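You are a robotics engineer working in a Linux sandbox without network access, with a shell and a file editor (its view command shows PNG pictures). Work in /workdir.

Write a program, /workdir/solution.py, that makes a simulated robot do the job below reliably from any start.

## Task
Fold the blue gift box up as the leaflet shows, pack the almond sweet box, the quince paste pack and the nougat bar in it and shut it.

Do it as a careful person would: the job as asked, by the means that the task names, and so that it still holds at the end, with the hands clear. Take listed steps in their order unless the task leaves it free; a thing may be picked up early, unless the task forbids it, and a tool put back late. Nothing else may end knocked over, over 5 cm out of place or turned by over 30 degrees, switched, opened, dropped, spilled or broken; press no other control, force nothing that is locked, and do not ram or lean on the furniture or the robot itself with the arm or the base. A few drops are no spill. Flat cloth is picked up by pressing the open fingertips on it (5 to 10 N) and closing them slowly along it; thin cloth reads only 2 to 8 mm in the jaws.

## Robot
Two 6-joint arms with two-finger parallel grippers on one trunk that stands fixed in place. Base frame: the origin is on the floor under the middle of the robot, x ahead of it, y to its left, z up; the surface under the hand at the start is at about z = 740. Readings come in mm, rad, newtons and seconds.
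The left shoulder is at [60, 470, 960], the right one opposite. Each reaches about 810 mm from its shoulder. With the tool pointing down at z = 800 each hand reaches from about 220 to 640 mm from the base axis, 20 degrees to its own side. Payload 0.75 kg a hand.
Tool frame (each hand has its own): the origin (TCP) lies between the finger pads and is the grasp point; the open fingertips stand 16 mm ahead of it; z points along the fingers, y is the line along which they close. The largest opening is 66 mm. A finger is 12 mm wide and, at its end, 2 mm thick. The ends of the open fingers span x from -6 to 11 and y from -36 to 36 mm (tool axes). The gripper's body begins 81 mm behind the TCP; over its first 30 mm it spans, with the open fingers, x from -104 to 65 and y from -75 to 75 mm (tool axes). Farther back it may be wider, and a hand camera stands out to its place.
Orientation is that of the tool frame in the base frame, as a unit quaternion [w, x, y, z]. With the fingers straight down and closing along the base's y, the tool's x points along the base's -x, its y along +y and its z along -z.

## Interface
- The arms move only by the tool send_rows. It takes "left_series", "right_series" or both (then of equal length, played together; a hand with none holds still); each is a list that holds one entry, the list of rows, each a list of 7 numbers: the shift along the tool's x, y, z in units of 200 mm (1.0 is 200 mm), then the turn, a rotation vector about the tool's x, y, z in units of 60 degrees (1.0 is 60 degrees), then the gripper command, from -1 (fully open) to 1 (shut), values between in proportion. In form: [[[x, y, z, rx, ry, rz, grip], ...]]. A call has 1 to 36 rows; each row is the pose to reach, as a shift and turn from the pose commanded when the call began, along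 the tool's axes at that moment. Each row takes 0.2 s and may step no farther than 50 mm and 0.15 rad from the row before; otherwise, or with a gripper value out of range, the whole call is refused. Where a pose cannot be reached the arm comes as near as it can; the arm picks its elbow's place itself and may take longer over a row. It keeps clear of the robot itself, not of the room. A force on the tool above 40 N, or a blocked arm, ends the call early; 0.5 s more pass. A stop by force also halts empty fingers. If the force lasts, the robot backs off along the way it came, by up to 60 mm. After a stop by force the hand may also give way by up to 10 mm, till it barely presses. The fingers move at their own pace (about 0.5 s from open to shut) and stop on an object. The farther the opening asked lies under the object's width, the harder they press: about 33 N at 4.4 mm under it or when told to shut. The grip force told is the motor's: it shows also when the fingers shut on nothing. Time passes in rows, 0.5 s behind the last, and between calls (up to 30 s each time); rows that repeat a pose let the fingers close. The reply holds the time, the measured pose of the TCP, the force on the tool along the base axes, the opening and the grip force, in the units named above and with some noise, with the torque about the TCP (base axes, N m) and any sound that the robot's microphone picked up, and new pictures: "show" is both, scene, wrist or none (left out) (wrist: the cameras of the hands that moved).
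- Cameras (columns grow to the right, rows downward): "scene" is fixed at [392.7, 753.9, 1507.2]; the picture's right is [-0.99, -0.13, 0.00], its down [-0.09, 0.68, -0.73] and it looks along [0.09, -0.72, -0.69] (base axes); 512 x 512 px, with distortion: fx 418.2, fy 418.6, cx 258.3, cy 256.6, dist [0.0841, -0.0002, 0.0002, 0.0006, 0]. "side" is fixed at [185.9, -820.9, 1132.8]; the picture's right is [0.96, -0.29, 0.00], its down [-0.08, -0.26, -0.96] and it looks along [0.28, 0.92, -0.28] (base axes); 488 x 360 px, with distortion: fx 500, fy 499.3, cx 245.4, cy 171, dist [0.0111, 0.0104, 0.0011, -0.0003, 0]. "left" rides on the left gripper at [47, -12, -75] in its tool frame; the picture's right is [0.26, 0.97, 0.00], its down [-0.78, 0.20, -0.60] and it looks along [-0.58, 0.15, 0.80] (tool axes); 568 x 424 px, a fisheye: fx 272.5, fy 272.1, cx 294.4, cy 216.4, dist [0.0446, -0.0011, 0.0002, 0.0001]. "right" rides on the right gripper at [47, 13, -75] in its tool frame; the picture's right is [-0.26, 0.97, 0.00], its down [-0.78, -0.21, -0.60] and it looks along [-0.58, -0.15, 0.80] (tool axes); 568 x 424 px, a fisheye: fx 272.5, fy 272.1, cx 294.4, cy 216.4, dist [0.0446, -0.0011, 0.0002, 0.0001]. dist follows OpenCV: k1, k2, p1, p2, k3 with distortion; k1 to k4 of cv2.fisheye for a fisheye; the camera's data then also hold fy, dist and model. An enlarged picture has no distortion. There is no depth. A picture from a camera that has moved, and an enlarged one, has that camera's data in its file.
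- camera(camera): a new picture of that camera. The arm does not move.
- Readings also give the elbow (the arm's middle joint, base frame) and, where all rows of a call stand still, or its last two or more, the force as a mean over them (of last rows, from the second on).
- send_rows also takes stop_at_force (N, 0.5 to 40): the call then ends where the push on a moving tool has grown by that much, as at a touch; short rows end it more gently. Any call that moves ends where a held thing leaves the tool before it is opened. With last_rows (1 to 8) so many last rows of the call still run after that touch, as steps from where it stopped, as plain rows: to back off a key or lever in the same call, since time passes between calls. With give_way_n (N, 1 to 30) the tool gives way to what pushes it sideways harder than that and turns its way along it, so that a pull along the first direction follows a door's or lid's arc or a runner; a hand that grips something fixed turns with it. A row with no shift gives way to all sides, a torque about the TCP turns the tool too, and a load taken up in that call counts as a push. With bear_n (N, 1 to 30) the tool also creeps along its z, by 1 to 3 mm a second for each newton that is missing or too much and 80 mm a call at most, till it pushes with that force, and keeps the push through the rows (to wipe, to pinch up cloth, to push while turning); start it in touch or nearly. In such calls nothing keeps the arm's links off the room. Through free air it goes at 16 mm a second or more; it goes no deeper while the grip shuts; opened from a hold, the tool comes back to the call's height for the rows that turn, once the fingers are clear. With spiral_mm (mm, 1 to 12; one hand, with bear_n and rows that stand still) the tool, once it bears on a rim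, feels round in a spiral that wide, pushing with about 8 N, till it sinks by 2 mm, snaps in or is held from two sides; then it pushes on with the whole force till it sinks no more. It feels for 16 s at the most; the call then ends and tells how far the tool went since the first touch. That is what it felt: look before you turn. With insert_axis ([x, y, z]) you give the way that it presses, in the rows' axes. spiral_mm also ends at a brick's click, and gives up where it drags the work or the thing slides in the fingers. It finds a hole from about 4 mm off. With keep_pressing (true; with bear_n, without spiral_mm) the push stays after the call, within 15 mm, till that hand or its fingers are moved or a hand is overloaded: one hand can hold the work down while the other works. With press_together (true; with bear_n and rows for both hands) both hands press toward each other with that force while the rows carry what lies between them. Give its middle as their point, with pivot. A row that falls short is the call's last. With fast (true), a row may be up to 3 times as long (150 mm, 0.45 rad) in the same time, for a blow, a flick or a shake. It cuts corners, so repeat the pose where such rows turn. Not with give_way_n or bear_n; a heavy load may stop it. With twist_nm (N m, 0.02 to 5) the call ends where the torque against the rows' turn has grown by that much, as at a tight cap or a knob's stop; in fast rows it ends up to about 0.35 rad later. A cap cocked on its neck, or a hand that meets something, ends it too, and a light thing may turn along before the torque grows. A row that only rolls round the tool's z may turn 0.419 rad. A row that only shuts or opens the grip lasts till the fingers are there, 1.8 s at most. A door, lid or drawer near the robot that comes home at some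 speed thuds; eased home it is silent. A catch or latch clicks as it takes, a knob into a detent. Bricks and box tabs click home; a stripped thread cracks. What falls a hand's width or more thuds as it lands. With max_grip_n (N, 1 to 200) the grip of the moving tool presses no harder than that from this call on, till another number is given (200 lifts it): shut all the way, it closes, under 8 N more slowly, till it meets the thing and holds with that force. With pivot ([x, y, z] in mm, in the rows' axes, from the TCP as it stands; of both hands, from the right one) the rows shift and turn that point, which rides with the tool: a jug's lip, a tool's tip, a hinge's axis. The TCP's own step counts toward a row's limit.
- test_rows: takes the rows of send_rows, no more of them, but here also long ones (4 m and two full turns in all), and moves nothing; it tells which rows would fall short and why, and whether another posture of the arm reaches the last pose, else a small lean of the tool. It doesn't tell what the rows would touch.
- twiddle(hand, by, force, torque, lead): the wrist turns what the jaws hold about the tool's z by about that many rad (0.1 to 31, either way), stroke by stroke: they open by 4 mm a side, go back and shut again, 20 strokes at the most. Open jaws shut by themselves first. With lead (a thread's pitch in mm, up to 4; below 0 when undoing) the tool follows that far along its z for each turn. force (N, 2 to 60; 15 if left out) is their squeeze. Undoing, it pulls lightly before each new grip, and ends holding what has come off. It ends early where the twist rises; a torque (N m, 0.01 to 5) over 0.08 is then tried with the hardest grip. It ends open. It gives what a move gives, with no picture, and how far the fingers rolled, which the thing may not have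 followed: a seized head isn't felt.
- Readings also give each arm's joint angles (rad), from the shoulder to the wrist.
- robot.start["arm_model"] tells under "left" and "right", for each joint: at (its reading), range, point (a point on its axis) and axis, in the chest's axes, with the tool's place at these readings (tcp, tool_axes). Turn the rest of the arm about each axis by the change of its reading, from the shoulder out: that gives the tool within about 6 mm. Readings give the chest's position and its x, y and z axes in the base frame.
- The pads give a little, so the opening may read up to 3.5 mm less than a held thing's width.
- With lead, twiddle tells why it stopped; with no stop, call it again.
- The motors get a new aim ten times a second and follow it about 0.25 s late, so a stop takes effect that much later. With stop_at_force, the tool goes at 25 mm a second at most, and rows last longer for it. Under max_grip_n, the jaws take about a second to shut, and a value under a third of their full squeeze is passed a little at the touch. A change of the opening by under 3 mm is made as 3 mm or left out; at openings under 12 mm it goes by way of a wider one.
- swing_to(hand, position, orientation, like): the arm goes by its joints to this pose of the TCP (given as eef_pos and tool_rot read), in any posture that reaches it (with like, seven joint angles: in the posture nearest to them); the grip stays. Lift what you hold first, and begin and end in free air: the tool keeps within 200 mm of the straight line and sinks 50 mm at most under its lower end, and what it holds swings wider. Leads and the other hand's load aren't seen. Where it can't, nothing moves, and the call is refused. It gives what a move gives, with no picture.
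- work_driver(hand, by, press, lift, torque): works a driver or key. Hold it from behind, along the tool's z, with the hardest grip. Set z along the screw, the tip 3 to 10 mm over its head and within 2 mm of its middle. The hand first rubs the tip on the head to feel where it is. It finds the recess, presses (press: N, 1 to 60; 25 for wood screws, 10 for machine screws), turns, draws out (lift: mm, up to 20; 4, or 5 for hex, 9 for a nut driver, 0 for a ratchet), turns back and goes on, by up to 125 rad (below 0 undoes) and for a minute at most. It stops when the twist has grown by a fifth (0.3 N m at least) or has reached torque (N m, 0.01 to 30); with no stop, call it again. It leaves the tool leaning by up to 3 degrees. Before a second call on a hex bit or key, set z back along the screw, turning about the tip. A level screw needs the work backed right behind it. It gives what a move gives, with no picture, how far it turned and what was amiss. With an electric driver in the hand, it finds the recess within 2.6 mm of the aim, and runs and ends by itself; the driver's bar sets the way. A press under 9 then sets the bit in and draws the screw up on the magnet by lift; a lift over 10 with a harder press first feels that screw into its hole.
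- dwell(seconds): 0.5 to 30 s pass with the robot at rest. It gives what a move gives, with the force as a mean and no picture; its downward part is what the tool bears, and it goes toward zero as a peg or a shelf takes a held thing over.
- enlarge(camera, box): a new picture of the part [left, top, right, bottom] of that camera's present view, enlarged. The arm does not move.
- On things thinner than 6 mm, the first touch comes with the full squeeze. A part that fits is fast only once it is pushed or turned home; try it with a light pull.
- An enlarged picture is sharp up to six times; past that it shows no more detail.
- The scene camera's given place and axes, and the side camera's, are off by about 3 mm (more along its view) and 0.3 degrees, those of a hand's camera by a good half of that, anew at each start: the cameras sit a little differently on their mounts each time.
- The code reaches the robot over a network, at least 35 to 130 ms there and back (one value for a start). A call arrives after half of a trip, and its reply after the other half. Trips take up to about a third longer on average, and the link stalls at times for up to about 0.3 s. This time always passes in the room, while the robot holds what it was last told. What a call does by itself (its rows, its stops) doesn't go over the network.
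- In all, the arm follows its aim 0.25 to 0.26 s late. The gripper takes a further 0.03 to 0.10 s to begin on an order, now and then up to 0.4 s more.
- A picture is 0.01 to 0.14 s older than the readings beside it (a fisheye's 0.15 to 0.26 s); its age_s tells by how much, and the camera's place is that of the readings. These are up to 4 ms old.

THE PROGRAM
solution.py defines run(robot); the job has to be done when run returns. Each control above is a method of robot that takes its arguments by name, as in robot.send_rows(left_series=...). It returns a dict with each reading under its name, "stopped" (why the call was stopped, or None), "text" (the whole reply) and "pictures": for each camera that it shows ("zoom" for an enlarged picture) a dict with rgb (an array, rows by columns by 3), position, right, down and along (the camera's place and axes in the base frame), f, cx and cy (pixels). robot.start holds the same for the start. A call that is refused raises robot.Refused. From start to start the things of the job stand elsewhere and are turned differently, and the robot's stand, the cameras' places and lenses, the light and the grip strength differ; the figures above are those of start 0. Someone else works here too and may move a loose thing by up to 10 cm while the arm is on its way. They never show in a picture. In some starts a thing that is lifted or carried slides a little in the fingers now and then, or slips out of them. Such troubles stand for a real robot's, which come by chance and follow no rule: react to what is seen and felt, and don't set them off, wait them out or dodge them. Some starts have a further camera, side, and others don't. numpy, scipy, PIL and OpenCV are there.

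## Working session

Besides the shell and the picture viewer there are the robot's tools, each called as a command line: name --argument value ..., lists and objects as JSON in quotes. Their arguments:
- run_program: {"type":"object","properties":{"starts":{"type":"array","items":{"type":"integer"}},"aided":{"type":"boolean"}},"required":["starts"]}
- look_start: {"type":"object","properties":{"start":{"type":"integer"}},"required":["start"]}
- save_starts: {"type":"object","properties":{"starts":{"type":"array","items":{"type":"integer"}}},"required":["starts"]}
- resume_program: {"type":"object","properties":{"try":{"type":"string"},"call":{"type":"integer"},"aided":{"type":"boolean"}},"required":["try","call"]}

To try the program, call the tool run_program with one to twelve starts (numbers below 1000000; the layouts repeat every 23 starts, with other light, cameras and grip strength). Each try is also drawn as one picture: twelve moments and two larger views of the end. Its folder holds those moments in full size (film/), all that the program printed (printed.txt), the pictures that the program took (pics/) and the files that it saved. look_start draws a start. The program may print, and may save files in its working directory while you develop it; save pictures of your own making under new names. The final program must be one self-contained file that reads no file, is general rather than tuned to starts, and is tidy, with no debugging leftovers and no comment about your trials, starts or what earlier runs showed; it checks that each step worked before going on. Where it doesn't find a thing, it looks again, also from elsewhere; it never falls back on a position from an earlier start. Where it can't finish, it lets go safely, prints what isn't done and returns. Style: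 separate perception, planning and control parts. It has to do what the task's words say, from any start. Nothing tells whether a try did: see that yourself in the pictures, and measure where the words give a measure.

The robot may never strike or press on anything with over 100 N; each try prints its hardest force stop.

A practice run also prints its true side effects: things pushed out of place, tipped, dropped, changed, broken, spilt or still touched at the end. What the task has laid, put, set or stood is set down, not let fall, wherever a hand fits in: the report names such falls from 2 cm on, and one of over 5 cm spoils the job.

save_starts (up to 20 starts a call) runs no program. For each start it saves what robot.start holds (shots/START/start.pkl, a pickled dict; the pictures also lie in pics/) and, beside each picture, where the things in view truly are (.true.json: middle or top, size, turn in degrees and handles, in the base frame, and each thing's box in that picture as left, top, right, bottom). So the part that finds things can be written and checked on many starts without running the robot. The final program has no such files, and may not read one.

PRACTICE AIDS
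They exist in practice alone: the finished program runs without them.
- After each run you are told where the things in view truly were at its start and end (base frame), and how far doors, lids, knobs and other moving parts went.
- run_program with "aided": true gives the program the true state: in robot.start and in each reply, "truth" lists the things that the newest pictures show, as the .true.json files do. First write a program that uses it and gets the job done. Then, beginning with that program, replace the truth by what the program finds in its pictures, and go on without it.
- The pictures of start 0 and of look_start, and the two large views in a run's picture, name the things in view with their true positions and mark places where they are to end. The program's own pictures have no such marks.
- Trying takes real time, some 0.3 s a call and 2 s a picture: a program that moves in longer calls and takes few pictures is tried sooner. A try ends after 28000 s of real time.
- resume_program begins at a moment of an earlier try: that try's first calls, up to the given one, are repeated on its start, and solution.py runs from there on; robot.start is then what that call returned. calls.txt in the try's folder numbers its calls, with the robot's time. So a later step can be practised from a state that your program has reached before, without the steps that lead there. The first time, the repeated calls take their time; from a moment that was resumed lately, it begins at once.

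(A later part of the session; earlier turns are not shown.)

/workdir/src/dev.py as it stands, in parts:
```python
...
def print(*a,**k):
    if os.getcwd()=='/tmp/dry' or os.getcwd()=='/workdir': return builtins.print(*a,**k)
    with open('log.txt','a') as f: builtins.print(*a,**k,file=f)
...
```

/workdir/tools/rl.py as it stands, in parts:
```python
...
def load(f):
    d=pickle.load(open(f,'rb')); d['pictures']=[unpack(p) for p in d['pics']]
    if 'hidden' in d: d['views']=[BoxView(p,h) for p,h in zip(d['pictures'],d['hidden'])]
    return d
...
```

```bash
cd /workdir; cat src/track.py src/dev.py; cat mk.sh x/f1.py dry.sh tools/ed.py tools/h.py
```

```text
# ---------------------------------------------------------------- perception: the box at any stage
def panel_rings():
    """For each panel: points round its outline, the outward normals of the sides between them,
    and which of those sides are cut (and so show the brown core of the card)."""
    rings = []
    for name, (parent, point, axis, outline) in PANELS.items():
        ring = np.vstack([np.linspace(a, b, int(np.linalg.norm(b - a) / 18) + 2)[:-1]
                          for a, b in zip(outline, np.roll(outline, -1, axis=0))])
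        sides = np.roll(ring, -1, axis=0) - ring
        middles = ring + sides / 2
        normals = sides[:, ::-1] * [1, -1]
        normals *= np.sign(np.sum(normals * (middles - ring.mean(0))))
        cut = np.ones(len(ring), bool)
        for other, (above, at, along, _) in PANELS.items():
            if above == name or (other == name and parent):
                cut &= np.abs((middles - at[:2]) @ np.cross(EZ, along)[:2]) > 0.6
        rings.append((np.vstack([np.c_[ring, np.full(len(ring), z)] for z in (0, CARD)]), normals, cut))
    return rings


RINGS = panel_rings()
SLOTS = np.array([[(su * u, sv * v, CARD) for u, v in ((17.7, 79.7), (41.7, 79.7), (41.7, 84.3), (17.7, 84.3))]
                  for su in (1, -1) for sv in (1, -1)])


def back_to_front(places, corners, pixels):
    """The order in which to paint the panels, given in the camera's frame."""
    normals = np.array([m[:3, 2] for m in places])
    offsets = np.array([m[:3, 2] @ apply(m, CARD / 2 * EZ) for m in places])
    heights = [(points @ normals.T - offsets) * -np.sign(offsets) for points in corners]
    behind, before = np.array([h.max(0) < 3.5 for h in heights]), np.array([h.min(0) > -3.5 for h in heights])
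    low, high = np.array([p.min(0) for p in pixels]), np.array([p.max(0) for p in pixels])
    hides = ~behind & ~before.T & ((low[:, None] < high) & (high[:, None] > low)).all(2)
    left, order = list(range(len(places))), []
    while left:
        order.append(left.pop(int(np.argmin(hides[np.ix_(left, left)].sum(1)))))
    return order


def blue_share(rgb):
    """From 0 to 1: how surely each pixel shows the box's blue, in any light."""
    return np.clip((blueness(rgb) / (20.0 + rgb[..., 2] + rgb[..., 0]) + 0.02) / 0.18, 0, 1).astype(np.float32)


class BoxView:
    """A picture from a hand, to be compared with drawings of the box. hidden are convex bodies in the way."""

    def __init__(self, picture, hidden=()):
        self.picture, self.blue = picture, blue_share(picture.rgb)
        covered = finger_mask(picture)
        for corners in hidden:
            if apply(inv(picture.pose), corners)[:, 2].min() > 10:
                fill_hull(covered, picture, corners)
        grid = np.stack(np.meshgrid(*map(np.arange, picture.size)), -1)
        light = cv2.GaussianBlur(picture.rgb.max(-1).astype(np.float32), (5, 5), 1)
        self.clear = ((covered < 0.5) & picture.holds(grid)) * np.clip((light - 10) / 14, 0, 1)

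    def draw(self, box, angles, zoom):
        """1 where the box would show its blue."""
        base = inv(self.picture.pose) @ box
        places = [base @ m for m in fold(angles).values()]
        corners = [apply(m, ring) for m, (ring, _, _) in zip(places, RINGS)] + [apply(base, SLOTS.reshape(-1, 3))]
        pixels = (16 * ((self.picture.pixels(np.vstack(corners)) + 0.5) * zoom - 0.5)).round().astype(np.int32)
        pixels = np.split(pixels, np.cumsum([len(c) for c in corners[:-1]]))
        image = np.zeros((self.picture.size[::-1] * zoom).astype(int), np.uint8)
        for k in back_to_front(places, corners[:-1], pixels[:-1]):
            (ring, normals, cut), eye = RINGS[k], inv(places[k])[:3, 3]
            under, over = pixels[k].reshape(2, -1, 2)
            after = np.arange(1, len(cut) + 1) % len(cut)
            sides = np.stack([under, under[after], over[after], over], 1)
            facing = ((eye[:2] - ring[:len(cut), :2]) * normals).sum(1) > 0
            for chosen, value in ((facing & ~cut, 255), (facing & cut, 0)):
                if chosen.any():
                    cv2.fillPoly(image, sides[chosen], value, shift=4)
            if abs(eye[2] - CARD / 2) > CARD:
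                cv2.fillPoly(image, [over if eye[2] > 0 else under], 255, shift=4)
            if k == 0:
                cv2.fillPoly(image, pixels[-1].reshape(-1, 4, 2), 0, shift=4)
        return image

    def misfit(self, box, angles, shrink):
        """Drawing less picture, at 1 / shrink of the picture's size."""
        zoom = 2 if shrink < 3 else 1
        drawn = cv2.resize(self.draw(box, angles, zoom), tuple(self.picture.size), interpolation=cv2.INTER_AREA)
        error = (drawn.astype(np.float32) / 255 - self.blue) * self.clear
        return cv2.GaussianBlur(cv2.resize(error, None, fx=1 / shrink, fy=1 / shrink, interpolation=cv2.INTER_AREA),
                                (5, 5), 0.8).ravel() * shrink

    def agreement(self, box, angles):
        """The share of blue, drawn or seen near the drawing, that is both; and the drawn area in pixels."""
        drawn = self.draw(box, angles, 1) / np.float32(255)
        near = cv2.dilate(drawn, np.ones((25, 25), np.uint8)) * self.clear
        return ((np.minimum(drawn, self.blue) * near).sum() / (1 + (np.maximum(drawn, self.blue) * near).sum()),
                (drawn * self.clear).sum())


def disagreement(views, box, angles, shrink=2):
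    return sum(np.square(view.misfit(box, angles, shrink)).sum() for view in views)


def refine_box(views, box, angles, free, shrinks=(8, 8, 4, 4, 4, 2, 2, 2), firm=0.01):
    """Fits the box's place and the angles of the free creases; firm is the cost of changing them."""
    def state(x):
        return box @ frame(rot_of(np.radians(x[2] / 2) * EZ), [x[0], x[1], 0]), {
            **angles, **{name: angles.get(name, 0) + 1.5 * d for name, d in zip(free, x[3:])}}

    def misfit(x, shrink):
        return np.concatenate([view.misfit(*state(x), shrink) for view in views])

    def slope(x, r, axis, shrink):
        """Of the misfit along one axis, from a step that moves no edge farther than it is blurred."""
        for step in (0.4 + shrink / 4) * np.array([1, 0.4, 0.16]):
            change = misfit(x + step * axis, shrink) - r
            if np.abs(change).max() < 0.4 * shrink:
                break
        return change / step

    x = np.zeros(3 + len(free))
    prior = np.r_[np.full(3, firm), np.full(len(free), 0.25 + min(firm, 1))]
    for shrink in shrinks:
        r = misfit(x, shrink)
        jac = np.stack([slope(x, r, axis, shrink) for axis in np.eye(len(x))], 1)
        moving = jac.any(1)
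        jac = jac[moving]
        change = -np.linalg.solve(jac.T @ jac + np.diag(prior + 0.3), jac.T @ r[moving] + prior * x)
        x = min((x + s * change for s in (0, 0.5, 1.2, 2.5)),
                key=lambda y: np.square(misfit(y, shrink)).sum() + prior @ y ** 2)
    return state(x)


def search_box(views, box, angles):
    """The likeliest place of a box that has been pushed aside."""
    points = box_points(np.eye(4), angles)[::2]
    shifts = np.mgrid[-140:141:10, -140:141:10, 0:1].reshape(3, -1).T
    maps = [cv2.blur((2 * view.blue - 1.3) * view.clear, (9, 9)) for view in views]
    options = []
    for yaw in range(-60, 61, 6):
        turned = box @ turn(EZ, yaw)
        score = 0
        for view, image in zip(views, maps):
            px = view.picture.project(apply(turned, points) + shifts[:, None])
            score = score + (view.picture.sample(image, px) * view.picture.holds(px)).sum(1)
        options += [frame(pos=shifts[k]) @ turned for k in np.argsort(score)[-3:]]
    return min(options, key=lambda place: disagreement(views, place, angles, 8))


def track_box(views, box, angles, free, before, held=False):
    """The box's place and angles, and how well they explain the views (0 to 1).

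    before gives other angles for some creases: those that they still have if the last step failed.
    held says that a hand has kept the box in its place.
    """
    doubts = [{name: angle} for name, angle in before.items()] + [before] * (len(before) > 1)
    # With all walls up, little of the outline tells a shift of the box from a tilt of its lid.
    firm = 0.01 if angles["left outer"] < 78 else 25 if held else 12

    def agreement(state):
        shares, areas = np.array([view.agreement(*state) for view in views]).T
        return shares @ areas / (1 + areas.sum())

    def resolved(place, found, margin):
        """Tries the doubtful creases at all angles; leaving the expected ones has to pay by margin."""
        for doubt in doubts[::-1]:
            span = max(10, *(abs(doubt[name] - angles[name]) for name in doubt))
            options = [{**found, **{name: angles[name] + s * (doubt[name] - angles[name]) for name in doubt}}
                       for s in np.arange(-21, span + 10, 3) / span]
            found = min([found] + options, key=lambda option: disagreement(views, place, option)
                        + margin * min(1, max(abs(option[name] - angles[name]) for name in doubt) / 30))
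        return found

    def fitted(place):
        place, _ = refine_box(views, place, angles, [], (8, 8, 4, 4), firm)
        return refine_box(views, place, resolved(place, angles, 60), free, firm=firm)

    place, found = fitted(box)
    if agreement((place, found)) < 0.96:
        other = fitted(search_box(views, box, angles))
        if disagreement(views, *other) + 30 * firm < disagreement(views, place, found):
            place, found = other
    best = refine_box(views, place, resolved(place, found, 12), free, (4, 4, 2, 2), firm)
    return *best, agreement(best)


# ================================================================ DEV
import pickle, base64, time, traceback
np.set_printoptions(precision=1, suppress=True, linewidth=200)
import builtins, os
def print(*a,**k):
    if os.getcwd()=='/tmp/dry' or os.getcwd()=='/workdir': return builtins.print(*a,**k)
    with open('log.txt','a') as f: builtins.print(*a,**k,file=f)
def note(*a): print(*[round(float(x),1) if isinstance(x,(float,np.floating)) else x for x in a])
class Proxy:
    def __init__(s, r, n=0): s.r=r; s.n=n; s.start=r.start; s.Refused=r.Refused; s.last=r.start; s.trace=False; s.job=None
    def __getattr__(s, k):
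        f=getattr(s.r,k)
        def g(**kw):
            s.n+=1; out=f(**kw)
            if 'truth' in out: s.last=out
            for l in out['text'].split('\n'):
                if any(w in l.lower() for w in('sound','click','heard','thud','short','buckl')): print('   !',s.n,l[:90])
            if out.get('stopped') and 'left the tool' not in out['stopped']: print('   stop',s.n,out['stopped'][11:75])
            return out
        return g
def short(n): return ''.join(w[0] for w in n.split()).upper() if ' ' in n else n
TN={'front wall':'front','back wall':'back','wall top':'rim','outer wall':'outer','inner wall':'inner','lid wing':'wing','tuck flap':'tuck'}
def truth_angles(j):
    o={}
    for t in j.robot.last.get('truth',[]):
        if 'now' in t:
            n=t['name'].replace('blue gift box ','')
            for a,b in TN.items(): n=n.replace(a,b)
            o[n]=t['now']
    return o
def truth_box(j):
    T={t['name']:t for t in j.robot.last.get('truth',[])}; t=T.get('blue gift box')
    if t is None: return None,0
    ax=[(np.degrees(np.arctan2(T[k]['axis'][1],T[k]['axis'][0]))+d) for k,d in(('blue gift box front wall',-90),('blue gift box back wall',90),('blue gift box left outer wall',0)) if k in T]
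    y=t['yaw']+90; y=y+np.mean([wrap(a-y) for a in ax]) if ax else y
    return on_table(t['centre'][0],t['centre'][1],y),t['tilt']
def sync(j):
    B,_=truth_box(j); j.box=j.G@B; j.angles.update({k:v for k,v in truth_angles(j).items() if k in PANELS})
TITEMS={}
def true_item(j,name):
    name=name.split()[0]
    for t in j.robot.last.get('truth',[]):
        if t['name'].startswith(name): TITEMS[name]=t
    t=TITEMS.get(name) or {'almond':dict(centre=[588,-241,761],size=[80,45,18],yaw=-126),'quince':dict(centre=[520,-186,761],size=[70,40,18],yaw=-135),'nougat':dict(centre=[457,-137,762],size=[95,30,20],yaw=-125)}[name]
    return j.G@frame(pos=[0,0,t['centre'][2]-t['size'][2]/2-740])@on_table(*t['centre'][:2],t['yaw']),t['size']
def items(j):
    B=truth_box(j)[0]
    if B is not None: print('   items',[(t['name'][0],*apply(inv(B),t['centre']).round().tolist(),round(wrap(2*(t['yaw']-yaw_of(B)))/2),t['tilt']) for t in j.robot.last.get('truth',[]) if t['name'][:6] in('almond','quince','nougat')])
SEEN={}
def say(j,arm,tag='',across=0):
    B,tilt=truth_box(j); A=truth_angles(j); d=inv(j.box)@getattr(j,'G',np.eye(4))@B if B is not None else np.eye(4)
    print(f'#{j.robot.n}',tag,arm.name[0],apply(inv(j.box)@arm.pose,[0,across*arm.side*arm.gap/2,TIP]),'F',(j.box[:3,:3].T@arm.force).round(0).astype(int),'g%.0f/%.1f'%(arm.gap,j.readings[arm.name+'_grasp_force']),
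          'dB',np.r_[d[:2,3],yaw_of(d)].round(0).astype(int),'t%.0f'%tilt if tilt else '',' '.join(f'{short(k)}={v:.0f}' for k,v in sorted(A.items()) if abs(v-SEEN.get(k,0))>1.5))
    SEEN.update({k:v for k,v in A.items() if abs(v-SEEN.get(k,0))>1.5})
def save(j,name):
    st={k:v for k,v in j.__dict__.items() if k not in('link','left','right','holder','pictures')}; st['holder']=j.holder and j.holder.name
    arms={a.name:{k:v for k,v in a.__dict__.items() if k not in('link','readings','chain','other')} for a in(j.left,j.right)}
    R=j.link.robot; start={k:R.start[k] for k in('arm_model','chest position')}; start['pictures']={h:{**R.start['pictures'][h],'rgb':np.zeros((424,568,0))} for h in HANDS}
    st['clicks']=j.link.clicks
    pickle.dump((R.n,st,arms,start,{k:v for k,v in j.link.readings.items() if k not in('pictures','truth','text')}),open(f'state_{name}.pkl','wb'))
def shot(j,cam='side',c=(0,0,50),r=170):
    d=j.cams.get(cam) or j.cams['scene']; cam=cam if cam in j.cams else 'scene'; p=Picture(d); x,y=p.project(apply(j.box,c)); k=p.focal[0]*r/np.linalg.norm(apply(j.box,c)-p.pose[:3,3]); w,h=p.size
    j.robot.enlarge(camera=cam,box=[int(max(0,x-k)),int(max(0,y-k*h/w)),int(min(w,x+k)),int(min(h,y+k*h/w))])
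import sys
_move=Arm.move; TRACE=set(); TSEEN={}
def move(self,goals,*a,**k):
    try: return _move(self,goals,*a,**k)
    finally:
        f=sys._getframe(1)
        while f.f_code.co_name in('through','lead_lid','straddle','bear','approach','lift_off'): f=f.f_back
        if f.f_code.co_name not in('fly','settle','press_again') and os.getcwd()!='/tmp/dry':
            j=JOB; B,tilt=truth_box(j); A=truth_angles(j); d=inv(j.box)@j.G@B if B is not None else np.eye(4); ch={k:v for k,v in A.items() if abs(v-TSEEN.get(k,0))>1.5}; TSEEN.update(ch)
            with open('trace.txt','a') as o: builtins.print(f'#{j.robot.n} {f.f_code.co_name}:{f.f_lineno-f.f_code.co_firstlineno}',self.name[0],apply(inv(j.box)@self.pose,[TIP_MIDDLE,0,TIP]).round(0).astype(int),'e',(j.box[:3,:3].T@(self.pose-self.goal)[:3,3]).round(0).astype(int),'F',(j.box[:3,:3].T@self.force).round(0).astype(int),'g%.0f/%.1f'%(self.gap,self.squeeze),'dB',np.r_[d[:2,3],yaw_of(d)].round(0).astype(int),'t%.0f'%tilt if tilt else '',' '.join(f'{short(k)}={v:.0f}' for k,v in sorted(ch.items())),file=o)
Arm.move=move
def trace(*n): pass
def packed_pic(p): return {**p.__dict__,'rgb':cv2.imencode('.png',p.rgb)[1].tobytes()}
def true_items(j): return {t['name']:(j.G@frame(pos=[0,0,t['centre'][2]-t['size'][2]/2-740])@on_table(*t['centre'][:2],t['yaw']),t['tilt']) for t in j.robot.last.get('truth',[]) if t['name'] in ITEMS}
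def record(j,kind,pics,**more):
    B,tilt=truth_box(j); pickle.dump(dict(pics=[packed_pic(p) for p in pics],box=None if B is None else j.G@B,known=truth_angles(j),items=true_items(j),**more),open(f'{kind}_{j.robot.n:04d}.pkl','wb'))
Hands.robot=property(lambda s:s.link.robot); Hands.readings=property(lambda s:s.link.readings); Hands.G=np.eye(4)
_track=track_box; LAST={}
def track_box(views,box,angles,free,before,held):
    out=_track(views,box,angles,free,before,held); LAST.update(views=views,args=(box,dict(angles),free,before,held),out=(out[0],dict(out[1]),out[2])); return out
_view=Hands.view
def view(j,arm,hidden=()):
    v=_view(j,arm,hidden); v.hidden=[*arm.other.bodies(),*[apply(j.box@p,item_corners(n,3)) for n,p in j.contents.items()],*hidden]; LAST['view']=v; TRUE.update(truth_angles(j)); return v
Hands.view=view; TRUE={}; FALLBACK=False
_look=Hands.look
def look(j):
    t=time.process_time(); TRUE.clear(); LAST.pop('out',None)
    try: _look(j)
    except Trouble:
        if not(FALLBACK and TRUE): raise
    B,tilt=truth_box(j); b,a,s=LAST['out']; free=LAST['args'][2]; txt=''
    if B is not None:
        if not hasattr(j,'gauged'): j.G=b@inv(B); j.gauged=True; txt='G %s'%np.r_[(b-B)[:2,3],yaw_of(j.G)]
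        e=inv(j.G@B)@b; txt+=' e(%.0f %.0f %.0f)'%(*e[:2,3],yaw_of(e)); A={k:v for k,v in TRUE.items() if k in PANELS}
        def err(k):
            if k.endswith('inner'): r=k[:-5]+'rim'; return a[k]+a[r]-A[k]-A.get(r,a[r])
            return 0 if k.endswith('rim') or k in j.locked else a[k]-A[k]
        txt+=' t%.0f'%tilt if tilt else ''
        txt+=' '+' '.join(f'{short(k)}={v:.0f}'+(f'({err(k):+.0f})' if abs(err(k))>4 else '') for k,v in sorted(A.items()) if abs(v-SEEN.get(k,0))>4 or abs(err(k))>7); SEEN.update({k:v for k,v in A.items() if abs(v-SEEN.get(k,0))>4})
        if FALLBACK and(apart(j.G@B,b)>7 or max(abs(err(k)) for k in A)>18 or s<.7):
            txt+=' SYNC'; j.box=j.G@B; j.angles.update(A); j.seen=dict(j.angles)
    else: txt=' '.join(f'{short(k)}={a[k]:.0f}' for k in LAST['args'][3])
    record(j,'look',[v.picture for v in LAST['views']],hidden=[v.hidden for v in LAST['views']],args=LAST['args'],out=LAST['out'],true=dict(TRUE)); save(j,'%04d'%j.robot.n)
    print(f'#{j.robot.n} {b[0,3]:.0f},{b[1,3]:.0f},{yaw_of(b):.0f} {s:.2f}'+('x%d'%len(LAST['views']) if len(LAST['views'])>2 else ''),txt)
Hands.look=look
_glance=Hands.glance
def glance(j,arm,hidden=()):
    LAST.pop('view',None)
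    try: _glance(j,arm,hidden)
    finally:
        if 'view' in LAST:
            v=LAST['view']; s,area=v.agreement(j.box,j.angles); record(j,'glance',[v.picture],hidden=[v.hidden],args=(j.box,dict(j.angles)))
            if s<.88: print('   glance %.2f %d'%(s,area))
Hands.glance=glance
def begin(robot):
    if STATE is None:
        j=Job(Proxy(robot)); j.cams={k:{**v,'rgb':np.zeros(v['rgb'].shape[:2]+(0,))} for k,v in robot.start['pictures'].items() if k in('scene','side')}; j.stage=0; return j
    n,st,arms,start,rd=pickle.loads(base64.b64decode(STATE)); p=Proxy(robot,n); p.start={**rd,**robot.start,**start}
    j=Job(p); j.link.clicks=st.pop('clicks'); j.__dict__.update(st); j.holder=j.holder and getattr(j,j.holder)
    for h in arms: getattr(j,h).__dict__.update(arms[h])
    SEEN.update(j.angles)
    return j
def stages(j,upto=99):
    for i,(what,stage) in enumerate(j.stages()):
        if j.stage<=i<upto: j.stage=i; stage(); j.stage=i+1; print('==',i,'t=%.0f'%j.readings['time_s'])
def run(robot):
    global JOB
    j=JOB=begin(robot)
    try: experiment(j)
    except Trouble as e: print('TROUBLE',e)
    except Exception: print('TROUBLE exception',traceback.format_exc()[-70:].replace('\n',' ')); print(traceback.format_exc()[-900:])
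    if os.path.exists('log.txt'): builtins.print('stage',j.stage,[l[:80] for l in open('log.txt').read().splitlines() if l.startswith(('TROUBLE','Trace','Trying'))][-2:])
#!/bin/sh
# mk.sh experiment.py [state.pkl]
cd /workdir; cat src/geo.py src/see.py src/track.py src/item.py src/arm.py src/plan.py src/work.py src/job.py src/dev.py > solution.py
if [ -n "$2" ]; then echo "STATE='$(base64 -w0 $2)'" >> solution.py; python3 -c "import pickle,sys;print('resume call',pickle.load(open('$2','rb'))[0])"; else echo "STATE=None" >> solution.py; fi
cat $1 >> solution.py; python3 -m py_compile solution.py
_alook=Arm.look
def alook(a):
    p=_alook(a)
    if a.name=='right' and JOB.stage==5: record(JOB,'item',[p])
    return p
Arm.look=alook
_pack=Steps.pack
def pack(j,name): _pack(j,name); items(j)
Steps.pack=pack
def experiment(j):
    trace('shut_lid')
    try: stages(j); j.clear_hands()
    except (Trouble,Mishap) as e: print('TROUBLE',e); j.give_up()
    shot(j,'scene',r=130)
python3 tools/dry.py "$@" 2>&1 | tr ';' '\n' | grep -v '^ *[a-z_]*:[0-9]*$' | grep -v '^ *$' | cut -c1-200
def sub(f,a,b,n=1):
    f='/workdir/src/'+f+'.py' if '/' not in f else f
    s=open(f).read(); assert s.count(a)>=1,(f,a); assert n==0 or s.count(a)==n,(f,a,s.count(a)); open(f,'w').write(s.replace(a,b))
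def cut(f,a,b,new):
    f='/workdir/src/'+f+'.py' if '/' not in f else f
    s=open(f).read(); i=s.index(a); k=s.index(b,i) if b else len(s); open(f,'w').write(s[:i]+new+s[k:])
exec(open('/workdir/tools/srch.py').read())
import json,glob
PLAT=(170,890)
base={'front':90,'back':89,**{f'{s} {n}':90 for s in HANDS for n in('outer','rim','inner','front ear','back ear')}}
def run(seq,B,h):
    c=CH[h]; q=c.posture(B@seq[0]); Q=[]; ok=True; R=[]
    for P in seq:
        q=c.solve(B@P,q); Q.append(q); ok&=c.reaches(B@P,q); p=c.links(q)[1]; R.append(np.linalg.norm(p[4]-p[1]))
    Q=np.degrees(Q); return f'{"" if ok else "X"} j4 {Q[:,3].min():.0f}..{Q[:,3].max():.0f} j5 {Q[:,4].min():.0f}..{Q[:,4].max():.0f} j6 {Q[:,5].min():.0f}..{Q[:,5].max():.0f} r{max(R):.0f}'
def things(n):
    T={}
    for f in glob.glob(f'/workdir/shots/{n}/**/*.true.json',recursive=True):
        d=json.load(open(f))
        for t in (d if isinstance(d,list) else d['things']): T[t['name']]=t
    return T
```

```bash
cd /workdir; cat > /tmp/e.py <<'E'
import glob,pickle,sys,numpy as np
for d in sorted(glob.glob('runs/0[67]*_start*')):
    fs=sorted(glob.glob(d+'/look_*.pkl'))
    if len(fs)<12: continue
    out=[]
    for f in fs:
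        r=pickle.load(open(f,'rb')); a=r['out'][1]; t=r['true']
        for side in('right','left'):
            if a[side+' back ear']>40 and a[side+' outer']<25 and a[side+' front ear']>40:
                out.append(f"{side[0]} b{a[side+' back ear']:.0f}/{t.get(side+' back ear',0):.0f} f{a[side+' front ear']:.0f}/{t.get(side+' front ear',0):.0f}")
    print(d[5:],out[:6])
E
python3 /tmp/e.py; grep -n "def apart" -A6 src/geo.py; grep -n "ear" src/geo.py
```

```text
061_start2 []
061_start20 []
062_start1 ['r b87/89 f89/87']
062_start14 ['r b89/90 f88/86']
062_start2 ['r b90/90 f88/86']
062_start20 ['r b88/88 f89/88']
067_start2 ['l b79/80 f86/89']
071_start0 ['r b91/92 f88/86', 'l b84/85 f85/91']
071_start1 ['r b85/87 f88/86', 'l b78/80 f86/90']
071_start10 ['r b88/89 f88/87', 'l b83/84 f88/91']
071_start11 ['r b86/88 f89/86', 'l b83/84 f87/90']
071_start12 ['r b86/90 f88/86', 'l b84/86 f85/90']
071_start3 ['r b88/90 f87/86', 'l b87/84 f91/92']
071_start4 []
071_start5 ['r b86/88 f87/88', 'l b85/85 f89/92']
071_start6 ['r b89/89 f90/85']
071_start7 ['r b91/90 f86/82']
071_start8 ['r b87/88 f88/85', 'l b87/84 f89/90']
073_start10 ['r b90/90 f88/85', 'l b79/81 f87/90']
073_start12 ['r b90/91 f87/87', 'l b83/84 f89/92']
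073_start7 ['r b90/90 f85/82', 'l b83/84 f85/89']
073_start9 ['r b88/89 f88/86', 'l b82/83 f85/88']
074_start11 ['r b88/89 f91/90', 'l b67/68 f83/87', 'l b69/70 f85/87', 'l b71/72 f84/87', 'l b73/74 f85/87', 'l b76/76 f85/87']
074_start13 ['r b88/88 f88/85', 'l b68/67 f86/87', 'l b67/69 f83/87', 'l b69/70 f84/87', 'l b70/72 f84/87', 'l b72/74 f85/87']
074_start14 ['r b90/90 f86/82', 'l b82/82 f89/92']
074_start15 ['r b87/86 f90/84', 'l b84/82 f85/88']
074_start16 ['r b90/91 f87/86', 'l b88/87 f88/90']
074_start17 ['r b89/90 f88/86', 'l b83/83 f92/92']
074_start20 []
074_start22 ['r b90/89 f88/88', 'l b67/68 f84/88', 'l b68/68 f85/88', 'l b68/70 f85/87', 'l b70/72 f84/87', 'l b72/74 f85/87']
074_start3 ['r b90/90 f88/87', 'l b87/85 f88/92']
074_start4 ['r b86/88 f87/84', 'l b83/84 f84/89']
074_start5 ['r b87/89 f86/87', 'l b80/82 f86/91']
074_start6 ['r b90/90 f87/85', 'l b85/86 f87/90']
92:def apart(a, b):
93-    """How far two places on the table differ, in mm; a turn counts at 150 mm from the middle."""
94-    return np.hypot(np.linalg.norm((a - b)[:2, 3]), 150 * np.radians(wrap(yaw_of(a) - yaw_of(b))))
95-
96-
97-# ---------------------------------------------------------------- the box
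98-# Box frame: origin on the table under the middle of the floor panel, x towards
61:    """Tool axes with the fingers along z, closing as nearly along y as they can."""
112:    ear = [(60, 85), (60, 134), (63.6, 138), (101.3, 138), (115.5, 113.3), (117, 85)]
126:        add("front ear", "front", 85, [(-u, v) for u, v in ear])
127:        add("back ear", "back", 85, ear)
```

```bash
cd /workdir; for s in 20 3 9 11; do d=$(ls -d runs/07*_start$s | tail -1); echo == $d; grep "pry\|drag" $d/trace.txt | head -22 | cut -c1-120; done
```

```text
== runs/074_start20
#55 drag:7 l [170  88   9] e [0 0 0] F [ 0 -1  2] g0/25.7 dB [0 0 0]  
#56 drag:8 l [170  88   5] e [0 0 2] F [ 1  2 16] g0/26.0 dB [0 0 0]  
#57 drag:8 l [170  88   5] e [0 0 2] F [ 3  6 17] g0/25.5 dB [0 0 0]  
#59 drag:7 r [  -1 -111   10] e [ 0  0 -1] F [-3  1  2] g0/25.9 dB [0 0 0]  
#60 drag:8 r [   2 -112    8] e [1 0 3] F [-7  1 14] g0/26.0 dB [0 0 0]  
#61 drag:8 r [   1 -112    8] e [1 0 2] F [-7  1 17] g0/25.9 dB [0 0 0]  
#74 drag:7 l [116  72  10] e [0 0 1] F [1 0 2] g0/25.6 dB [2 1 0]  
#75 drag:8 l [115  72   6] e [0 0 2] F [ 0  2 16] g0/25.9 dB [2 1 0]  
#76 drag:8 l [115  72   6] e [0 0 2] F [-5  3 16] g0/26.2 dB [2 1 0]  
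#78 drag:7 r [   3 -181   11] e [ 0 -1  1] F [0 1 2] g0/26.1 dB [2 1 0]  
#79 drag:8 r [   1 -181    6] e [-1 -1  2] F [ -6 -11  17] g0/26.0 dB [2 1 0]  
#80 drag:8 r [   1 -181    6] e [-1 -1  2] F [-3 -6 19] g0/25.9 dB [2 1 0]  
#93 pry:8 l [  0 190  10] e [ 0 -2  0] F [1 1 1] g66/0.1 dB [1 0 0]  
#96 pry:11 l [  2 193   4] e [2 1 2] F [ 0  0 12] g66/0.1 dB [1 0 0]  
#97 pry:11 l [  2 193   4] e [2 1 2] F [ 1  2 26] g66/0.0 dB [1 0 0]  
#98 pry:12 l [  2 193   4] e [2 4 2] F [-1  3 25] g65/6.7 dB [1 1 0]  
#99 pry:15 l [  2 182  10] e [ 2 -8 -1] F [ 0 -4 20] g38/0.1 dB [1 4 0]  
#100 pry:15 l [ -7 179   9] e [ -7   1 -20] F [-3  3  3] g0/26.3 dB [-5 16  0]  
#101 pry:15 l [ -9 190   5] e [ -8   2 -10] F [ 2 -3  1] g0/25.8 dB [-4 16  0]  
#102 pry:16 l [  1 197  18] e [1 8 3] F [-3  2  2] g66/0.1 dB [ 5 -6  0]  
#103 pry:17 l [  0 157 112] e [0 2 1] F [-1  0 -4] g66/0.1 dB [ 5 -9  0]  
#113 pry:8 l [  0 192  11] e [0 1 1] F [2 0 2] g66/0.0 dB [2 1 0]  
== runs/074_start3
#55 drag:7 l [112  74  10] e [0 0 1] F [2 0 2] g0/26.4 dB [0 0 0]  
#56 drag:8 l [110  75   3] e [-2  1  0] F [-5  4 15] g0/26.0 dB [1 0 0]  
#57 drag:8 l [110  75   3] e [-2  1  0] F [-6  4 16] g0/26.1 dB [1 0 0]  
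#59 drag:7 r [   5 -183   12] e [ 1 -1 -1] F [-7 -6  3] g0/25.9 dB [1 0 0]  
#60 drag:8 r [   6 -182    9] e [2 0 2] F [-3 -4 12] g0/25.8 dB [1 0 0]  
#61 drag:8 r [   6 -182    9] e [2 0 2] F [-3 -4 22] g0/25.4 dB [1 0 0]  
#74 pry:8 l [  0 191  11] e [ 0 -1  1] F [0 0 1] g66/0.0 dB [1 0 0]  
#77 pry:11 l [  0 192   2] e [0 0 0] F [2 0 8] g66/0.0 dB [1 0 0]  
#78 pry:11 l [  0 192   2] e [0 1 0] F [-2  0 26] g66/0.0 dB [1 0 0]  
#79 pry:12 l [  0 193   2] e [0 3 0] F [-2  6 25] g65/6.7 dB [1 1 0]  
#80 pry:15 l [  1 184   8] e [ 0 -5 -3] F [-2 -4 18] g44/0.0 dB [0 2 0]  
#81 pry:15 l [ -2 176  13] e [ -2  -2 -15] F [-3  2  2] g11/0.1 dB [-2 10  0]  
#82 pry:15 l [ -7 190   7] e [-7  2 -8] F [ 3 -2 -4] g0/5.5 dB [-2 10  0]  
#83 pry:16 l [  2 192  16] e [2 3 1] F [-3  2 -1] g66/0.2 dB [ 6 -8  0]  
#84 pry:17 l [  2 157 111] e [1 1 0] F [ 0  1 -4] g66/0.0 dB [ 6 -8  0]  
#94 pry:8 l [  0 191  12] e [0 0 3] F [1 0 2] g66/0.1 dB [0 0 0]  
#97 pry:11 l [  1 191   2] e [ 1 -1  0] F [ 1 -1 14] g66/0.1 dB [0 0 0]  
#98 pry:11 l [  1 191   2] e [ 1 -1  0] F [ 1 -2 20] g66/0.1 dB [0 0 0]  
#99 pry:12 l [  0 192   2] e [0 3 0] F [ 0  5 21] g63/5.2 dB [0 2 0]  
#100 pry:15 l [  1 186   9] e [ 1 -3 -2] F [-3 -2 13] g48/0.2 dB [0 3 0]  LI=2
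#101 pry:15 l [  0 175  15] e [  0  -2 -13] F [-2  3  2] g16/0.1 dB [0 9 0]  
#102 pry:15 l [ -4 189   8] e [-4  2 -7] F [ 2 -2 -4] g0/0.0 dB [0 9 0]  
== runs/073_start9
#55 drag:7 l [173  84  10] e [ 1 -3  1] F [ 1 -1  2] g0/25.8 dB [0 0 0]  
#56 drag:8 l [171  86   4] e [-1 -1  1] F [ 0 -1 13] g0/25.5 dB [0 0 0]  
#57 drag:8 l [171  86   4] e [-1  0  1] F [ 0 -2 16] g0/26.0 dB [0 0 0]  
#59 drag:7 r [  40 -133   13] e [ 0 -1  2] F [1 1 2] g0/25.4 dB [0 0 0]  
#60 drag:8 r [  40 -133    8] e [0 0 3] F [-4 -2 18] g0/25.5 dB [0 0 0]  
#61 drag:8 r [  40 -133    8] e [0 0 3] F [-8 -5 17] g0/25.7 dB [0 0 0]  
#74 pry:8 l [  0 190  11] e [ 0 -1  1] F [ 1 -1  1] g66/0.0 dB [2 0 0]  
#75 pry:11 l [ -1 193   2] e [-1  1  0] F [-6  2 17] g66/0.1 dB [2 0 0]  
#76 pry:11 l [ -1 193   2] e [-1  1  0] F [-8  3 25] g66/0.1 dB [2 0 0]  
#77 pry:12 l [ -1 193   2] e [-1  4  0] F [-5  3 24] g65/6.3 dB [2 1 0]  
#78 pry:15 l [ -1 183   9] e [-1 -6 -3] F [-2 -3 17] g44/0.0 dB [3 2 0]  
#79 pry:15 l [ -6 178  12] e [ -6   0 -17] F [-4  4  4] g15/0.1 dB [-2 13  0]  
#80 pry:15 l [ -8 192   5] e [ -7   3 -11] F [ 5 -2 -4] g0/0.1 dB [-2 13  0]  
#81 pry:16 l [  1 197  17] e [1 8 1] F [-2  4  1] g66/0.0 dB [  8 -10   0]  
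#82 pry:17 l [ -1 156 110] e [ 0  0 -1] F [-1  0 -4] g66/0.0 dB [  8 -11   0]  
#92 drag:7 l [176  87  13] e [ 1 -1  2] F [0 0 2] g0/25.7 dB [2 0 0]  
#93 drag:8 l [175  87   6] e [-1 -1  1] F [-3  1 14] g0/26.3 dB [2 0 0]  
#94 drag:8 l [175  87   6] e [-1 -1  1] F [-8  3 16] g0/26.2 dB [2 0 0]  
#96 drag:7 r [  40 -132   11] e [ 2 -2  0] F [0 0 1] g0/23.1 dB [2 0 0]  
#97 drag:8 r [  39 -131    7] e [ 1 -1  2] F [ 0 -7 17] g0/23.6 dB [2 0 0]  
#98 drag:8 r [  39 -131    7] e [ 2 -1  2] F [-2 -8 18] g0/23.9 dB [2 0 0]  
#111 pry:8 l [  0 191  11] e [1 0 2] F [1 0 3] g66/0.0 dB [1 0 0]  
== runs/074_start11
#55 drag:7 l [114  74   9] e [-1  1  0] F [1 0 1] g0/17.8 dB [0 0 0]  
#56 drag:8 l [113  73   4] e [-2  0  0] F [-9  3 14] g0/18.3 dB [0 0 0]  
#57 drag:8 l [113  73   3] e [-2  0  0] F [-11   4  20] g0/18.3 dB [0 0 0]  
#59 drag:7 r [  36 -133   11] e [ 0 -3 -1] F [0 1 1] g0/17.5 dB [0 0 0]  
#60 drag:8 r [  37 -130    6] e [ 1 -1  0] F [ -1 -13  14] g0/17.6 dB [0 0 0]  
#61 drag:8 r [  37 -130    6] e [ 1 -1  0] F [  0 -11  18] g0/17.5 dB [0 0 0]  
#74 pry:8 l [ -1 192  11] e [-1  0  1] F [ 2 -1  2] g66/0.0 dB [-1  0  0]  
#76 pry:11 l [  0 191   2] e [ 0 -1  0] F [-5  3 16] g65/0.1 dB [-1  0  0]  
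#77 pry:11 l [  0 191   2] e [0 0 0] F [ 1  1 21] g66/0.0 dB [-1  0  0]  
#78 pry:12 l [  0 189   2] e [0 0 0] F [ 1  2 18] g61/7.2 dB [-1  0  0]  
#79 pry:15 l [  0 188  11] e [0 0 0] F [-6  1 23] g61/8.0 dB [-1  0  0]  LI=17
#80 pry:15 l [  0 176  27] e [ 0 -1  0] F [-7  1 29] g59/8.9 dB [-1  0  0]  LI=57
#81 pry:15 l [  0 188  15] e [0 1 1] F [ 3  0 13] g58/9.6 dB [-1  0  0]  LI=26
#82 pry:16 l [  0 191  16] e [0 1 1] F [2 1 2] g65/0.0 dB [-1  0  0]  LI=23
#83 pry:17 l [  0 156 107] e [ 0  1 -4] F [-1  0 -3] g66/0.0 dB [-2  0  0]  
#93 pry:8 l [   1 -190   11] e [1 1 2] F [ 2 -2  2] g66/0.0 dB [-1  0  0]  
#96 pry:11 l [  -1 -192    1] e [-1  0  0] F [ 1 -2 10] g66/0.1 dB [-1  0  0]  
#97 pry:11 l [   0 -192    1] e [ 0 -1 -1] F [-4  6 27] g66/0.1 dB [-1  0  0]  
#98 pry:12 l [  -1 -189    1] e [-1  0 -1] F [ 5 -7 17] g59/8.9 dB [-1 -1  0]  
#99 pry:15 l [  -1 -188   11] e [-1 -1  0] F [ 7 -8 19] g59/8.6 dB [ 0 -1  0]  RI=16
#100 pry:15 l [   0 -176   27] e [0 0 0] F [ 0  2 36] g58/7.6 dB [ 1 -1  0]  RI=56
#101 pry:15 l [   0 -186   15] e [0 0 1] F [-2  0 24] g58/9.6 dB [-1 -1  0]  RI=27 RR=-2
```

```bash
cd /workdir; for s in 16 3 14 4; do d=$(ls -d runs/074_start$s | tail -1); echo == $d; grep "pinch_tuck\|lead_tuck\|shut_lid" $d/trace.txt | head -13 | cut -c1-140; done
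```

```text
== runs/074_start16
#702 pinch_tuck:15 l [147 -12 202] e [1 0 3] F [13 -8  1] g60/0.1 dB [-5  0  0]  lid=-33
#703 pinch_tuck:17 l [ 26 -10 151] e [-1  2 -2] F [ 6 -2  4] g48/1.0 dB [-5  0  0]  lid=10 tuck=115
#704 pinch_tuck:18 l [ 21 -11 138] e [-2  1 -6] F [-8  3  3] g40/1.5 dB [-5  0  0]  lid=14 tuck=132
#705 lead_tuck_in:3 l [ -8 -11 117] e [3 2 2] F [ 4 -4  1] g37/0.9 dB [-17   0   0]  lid=26 tuck=139
#706 lead_tuck_in:5 l [-24 -11  83] e [3 1 4] F [0 0 7] g38/3.2 dB [-17   0   0]  lid=56 tuck=142
#707 lead_tuck_in:7 l [-31 -12  79] e [4 0 3] F [-3  3  5] g46/2.4 dB [-16   1   0]  lid=64 tuck=130
#708 lead_tuck_in:8 l [-40 -12  79] e [6 0 3] F [-2  4  3] g66/0.1 dB [-18   0   0]  tuck=106
#709 shut_lid:8 l [-41 -12  71] e [ 7  0 14] F [-2  5 23] g66/0.0 dB [-18   0   0]  lid=72 tuck=104
#710 shut_lid:9 l [-41 -12  71] e [ 7  0 14] F [-3  6 36] g66/0.0 dB [-18   0   0]  
#712 shut_lid:11 l [-49 -12 105] e [-1  0 -2] F [-1  1 -3] g66/0.0 dB [-22   1   0]  lid=47 tuck=95
#729 pinch_tuck:12 r [ 66 -18  54] e [-1  0  0] F [-5 -6  2] g0/22.3 dB [ 1 -2 -1]  lid=43 tuck=81
#732 pinch_tuck:15 l [-18 -11 140] e [1 1 1] F [ 2 -1  3] g60/0.0 dB [ 1 -2 -1]  
#733 pinch_tuck:17 l [ -9 -11 126] e [-1  1 -4] F [-7  4  1] g48/1.3 dB [ 2 -2 -1]  lid=40 tuck=108
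== runs/074_start3
#791 pinch_tuck:15 l [152 -11 198] e [0 1 1] F [10 -8  1] g60/0.0 dB [-1  3  0]  
#792 pinch_tuck:17 l [ 27 -10 152] e [ 0  2 -1] F [ 6 -4  3] g48/0.4 dB [-1  3  0]  back=91 lid=10 tuck=105
#793 pinch_tuck:18 l [ 24 -10 140] e [ 0  2 -4] F [-8  4  3] g40/1.1 dB [-1  3  0]  lid=13 tuck=122
#794 lead_tuck_in:3 l [ -8 -10 117] e [2 2 3] F [ 4 -4  3] g37/0.7 dB [-13   3   0]  lid=30 tuck=133
#795 lead_tuck_in:5 l [-25 -11  82] e [2 1 2] F [-1  1  6] g37/3.1 dB [-13   3   1]  lid=60 tuck=136
#796 lead_tuck_in:7 l [-31 -12  80] e [4 0 4] F [-3  4  5] g45/3.1 dB [-12   2   1]  lid=64 tuck=122
#797 lead_tuck_in:8 l [-39 -12  80] e [7 0 4] F [-1  4  3] g66/1.4 dB [-12   2   1]  tuck=105
#798 shut_lid:8 l [-45 -11  60] e [3 1 3] F [1 0 5] g66/0.7 dB [-12   2   1]  lid=85 tuck=94
#799 shut_lid:9 l [-48  -9  53] e [ 1  3 -4] F [ 2 -1  7] g66/1.1 dB [-13   3   1]  lid=91 tuck=88
#801 shut_lid:11 l [-49 -11 107] e [0 1 0] F [ 0  0 -3] g66/0.0 dB [-14   4   0]  
== runs/074_start14
#760 pinch_tuck:15 l [153 -13 199] e [-1 -1  1] F [11 -9  1] g60/0.1 dB [-2  5  0]  
#761 pinch_tuck:17 l [ 26 -11 153] e [-1  1  0] F [ 5 -3  4] g48/1.6 dB [-2  5  0]  lid=14 tuck=108
#762 pinch_tuck:18 l [ 22 -13 141] e [-1 -1 -4] F [-9  3  3] g40/1.5 dB [-2  5  0]  lid=16 tuck=126
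#763 lead_tuck_in:3 l [ -7 -11 118] e [3 1 3] F [ 4 -4  2] g37/1.1 dB [-15   4   0]  lid=30 tuck=137
#764 lead_tuck_in:5 l [-23 -11  84] e [4 1 4] F [1 0 6] g38/2.9 dB [-14   5   0]  lid=60 tuck=140
#765 lead_tuck_in:7 l [-29 -13  81] e [6 0 5] F [-3  5  3] g45/2.7 dB [-14   5   0]  back=91 lid=64 tuck=128
#766 lead_tuck_in:8 l [-39 -12  81] e [7 0 5] F [-1  3  4] g66/0.0 dB [-15   4   0]  tuck=105
#767 shut_lid:8 l [-45 -12  60] e [4 0 3] F [1 0 6] g66/0.1 dB [-15   4   0]  lid=87 tuck=92
#768 shut_lid:9 l [-46 -12  57] e [3 0 0] F [ 2 -1  9] g66/0.1 dB [-15   4   0]  lid=91 tuck=88
#770 shut_lid:11 l [-47 -12 107] e [2 0 0] F [ 1  0 -4] g66/0.1 dB [-17   5   0]  
== runs/074_start4
#726 pinch_tuck:15 l [152 -12 199] e [0 0 1] F [13 -9  1] g60/0.1 dB [-1  3  0]  
#727 pinch_tuck:17 l [ 26 -10 153] e [0 2 0] F [ 6 -2  4] g48/1.1 dB [-1  3  0]  lid=15 tuck=110
#728 pinch_tuck:18 l [ 21 -12 140] e [-2  0 -4] F [-9  4  2] g41/1.1 dB [5 2 2]  lid=19 tuck=120
#729 lead_tuck_in:3 l [ -8 -11 118] e [2 1 3] F [ 5 -5  2] g36/1.7 dB [-7  2  2]  lid=34 tuck=133
#730 lead_tuck_in:5 l [-26 -13  82] e [ 1 -1  3] F [-1  0  6] g36/3.3 dB [-7  2  2]  lid=65
#731 lead_tuck_in:7 l [-32 -13  79] e [ 2 -1  3] F [-3  4  3] g45/2.8 dB [-6  2  2]  lid=70 tuck=115
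#732 lead_tuck_in:8 l [-41 -11  79] e [5 1 3] F [-2  4  3] g66/0.1 dB [-7  2  2]  tuck=104
#733 shut_lid:8 l [-45 -12  61] e [4 0 3] F [ 1 -1  5] g66/0.0 dB [-7  2  2]  lid=88 tuck=91
#734 shut_lid:9 l [-46 -11  57] e [3 1 0] F [ 2  0 12] g66/0.1 dB [-7  2  2]  lid=91 tuck=88
#736 shut_lid:11 l [-48  -9 107] e [1 3 0] F [ 0  1 -3] g66/0.0 dB [-8  4  1]  
```

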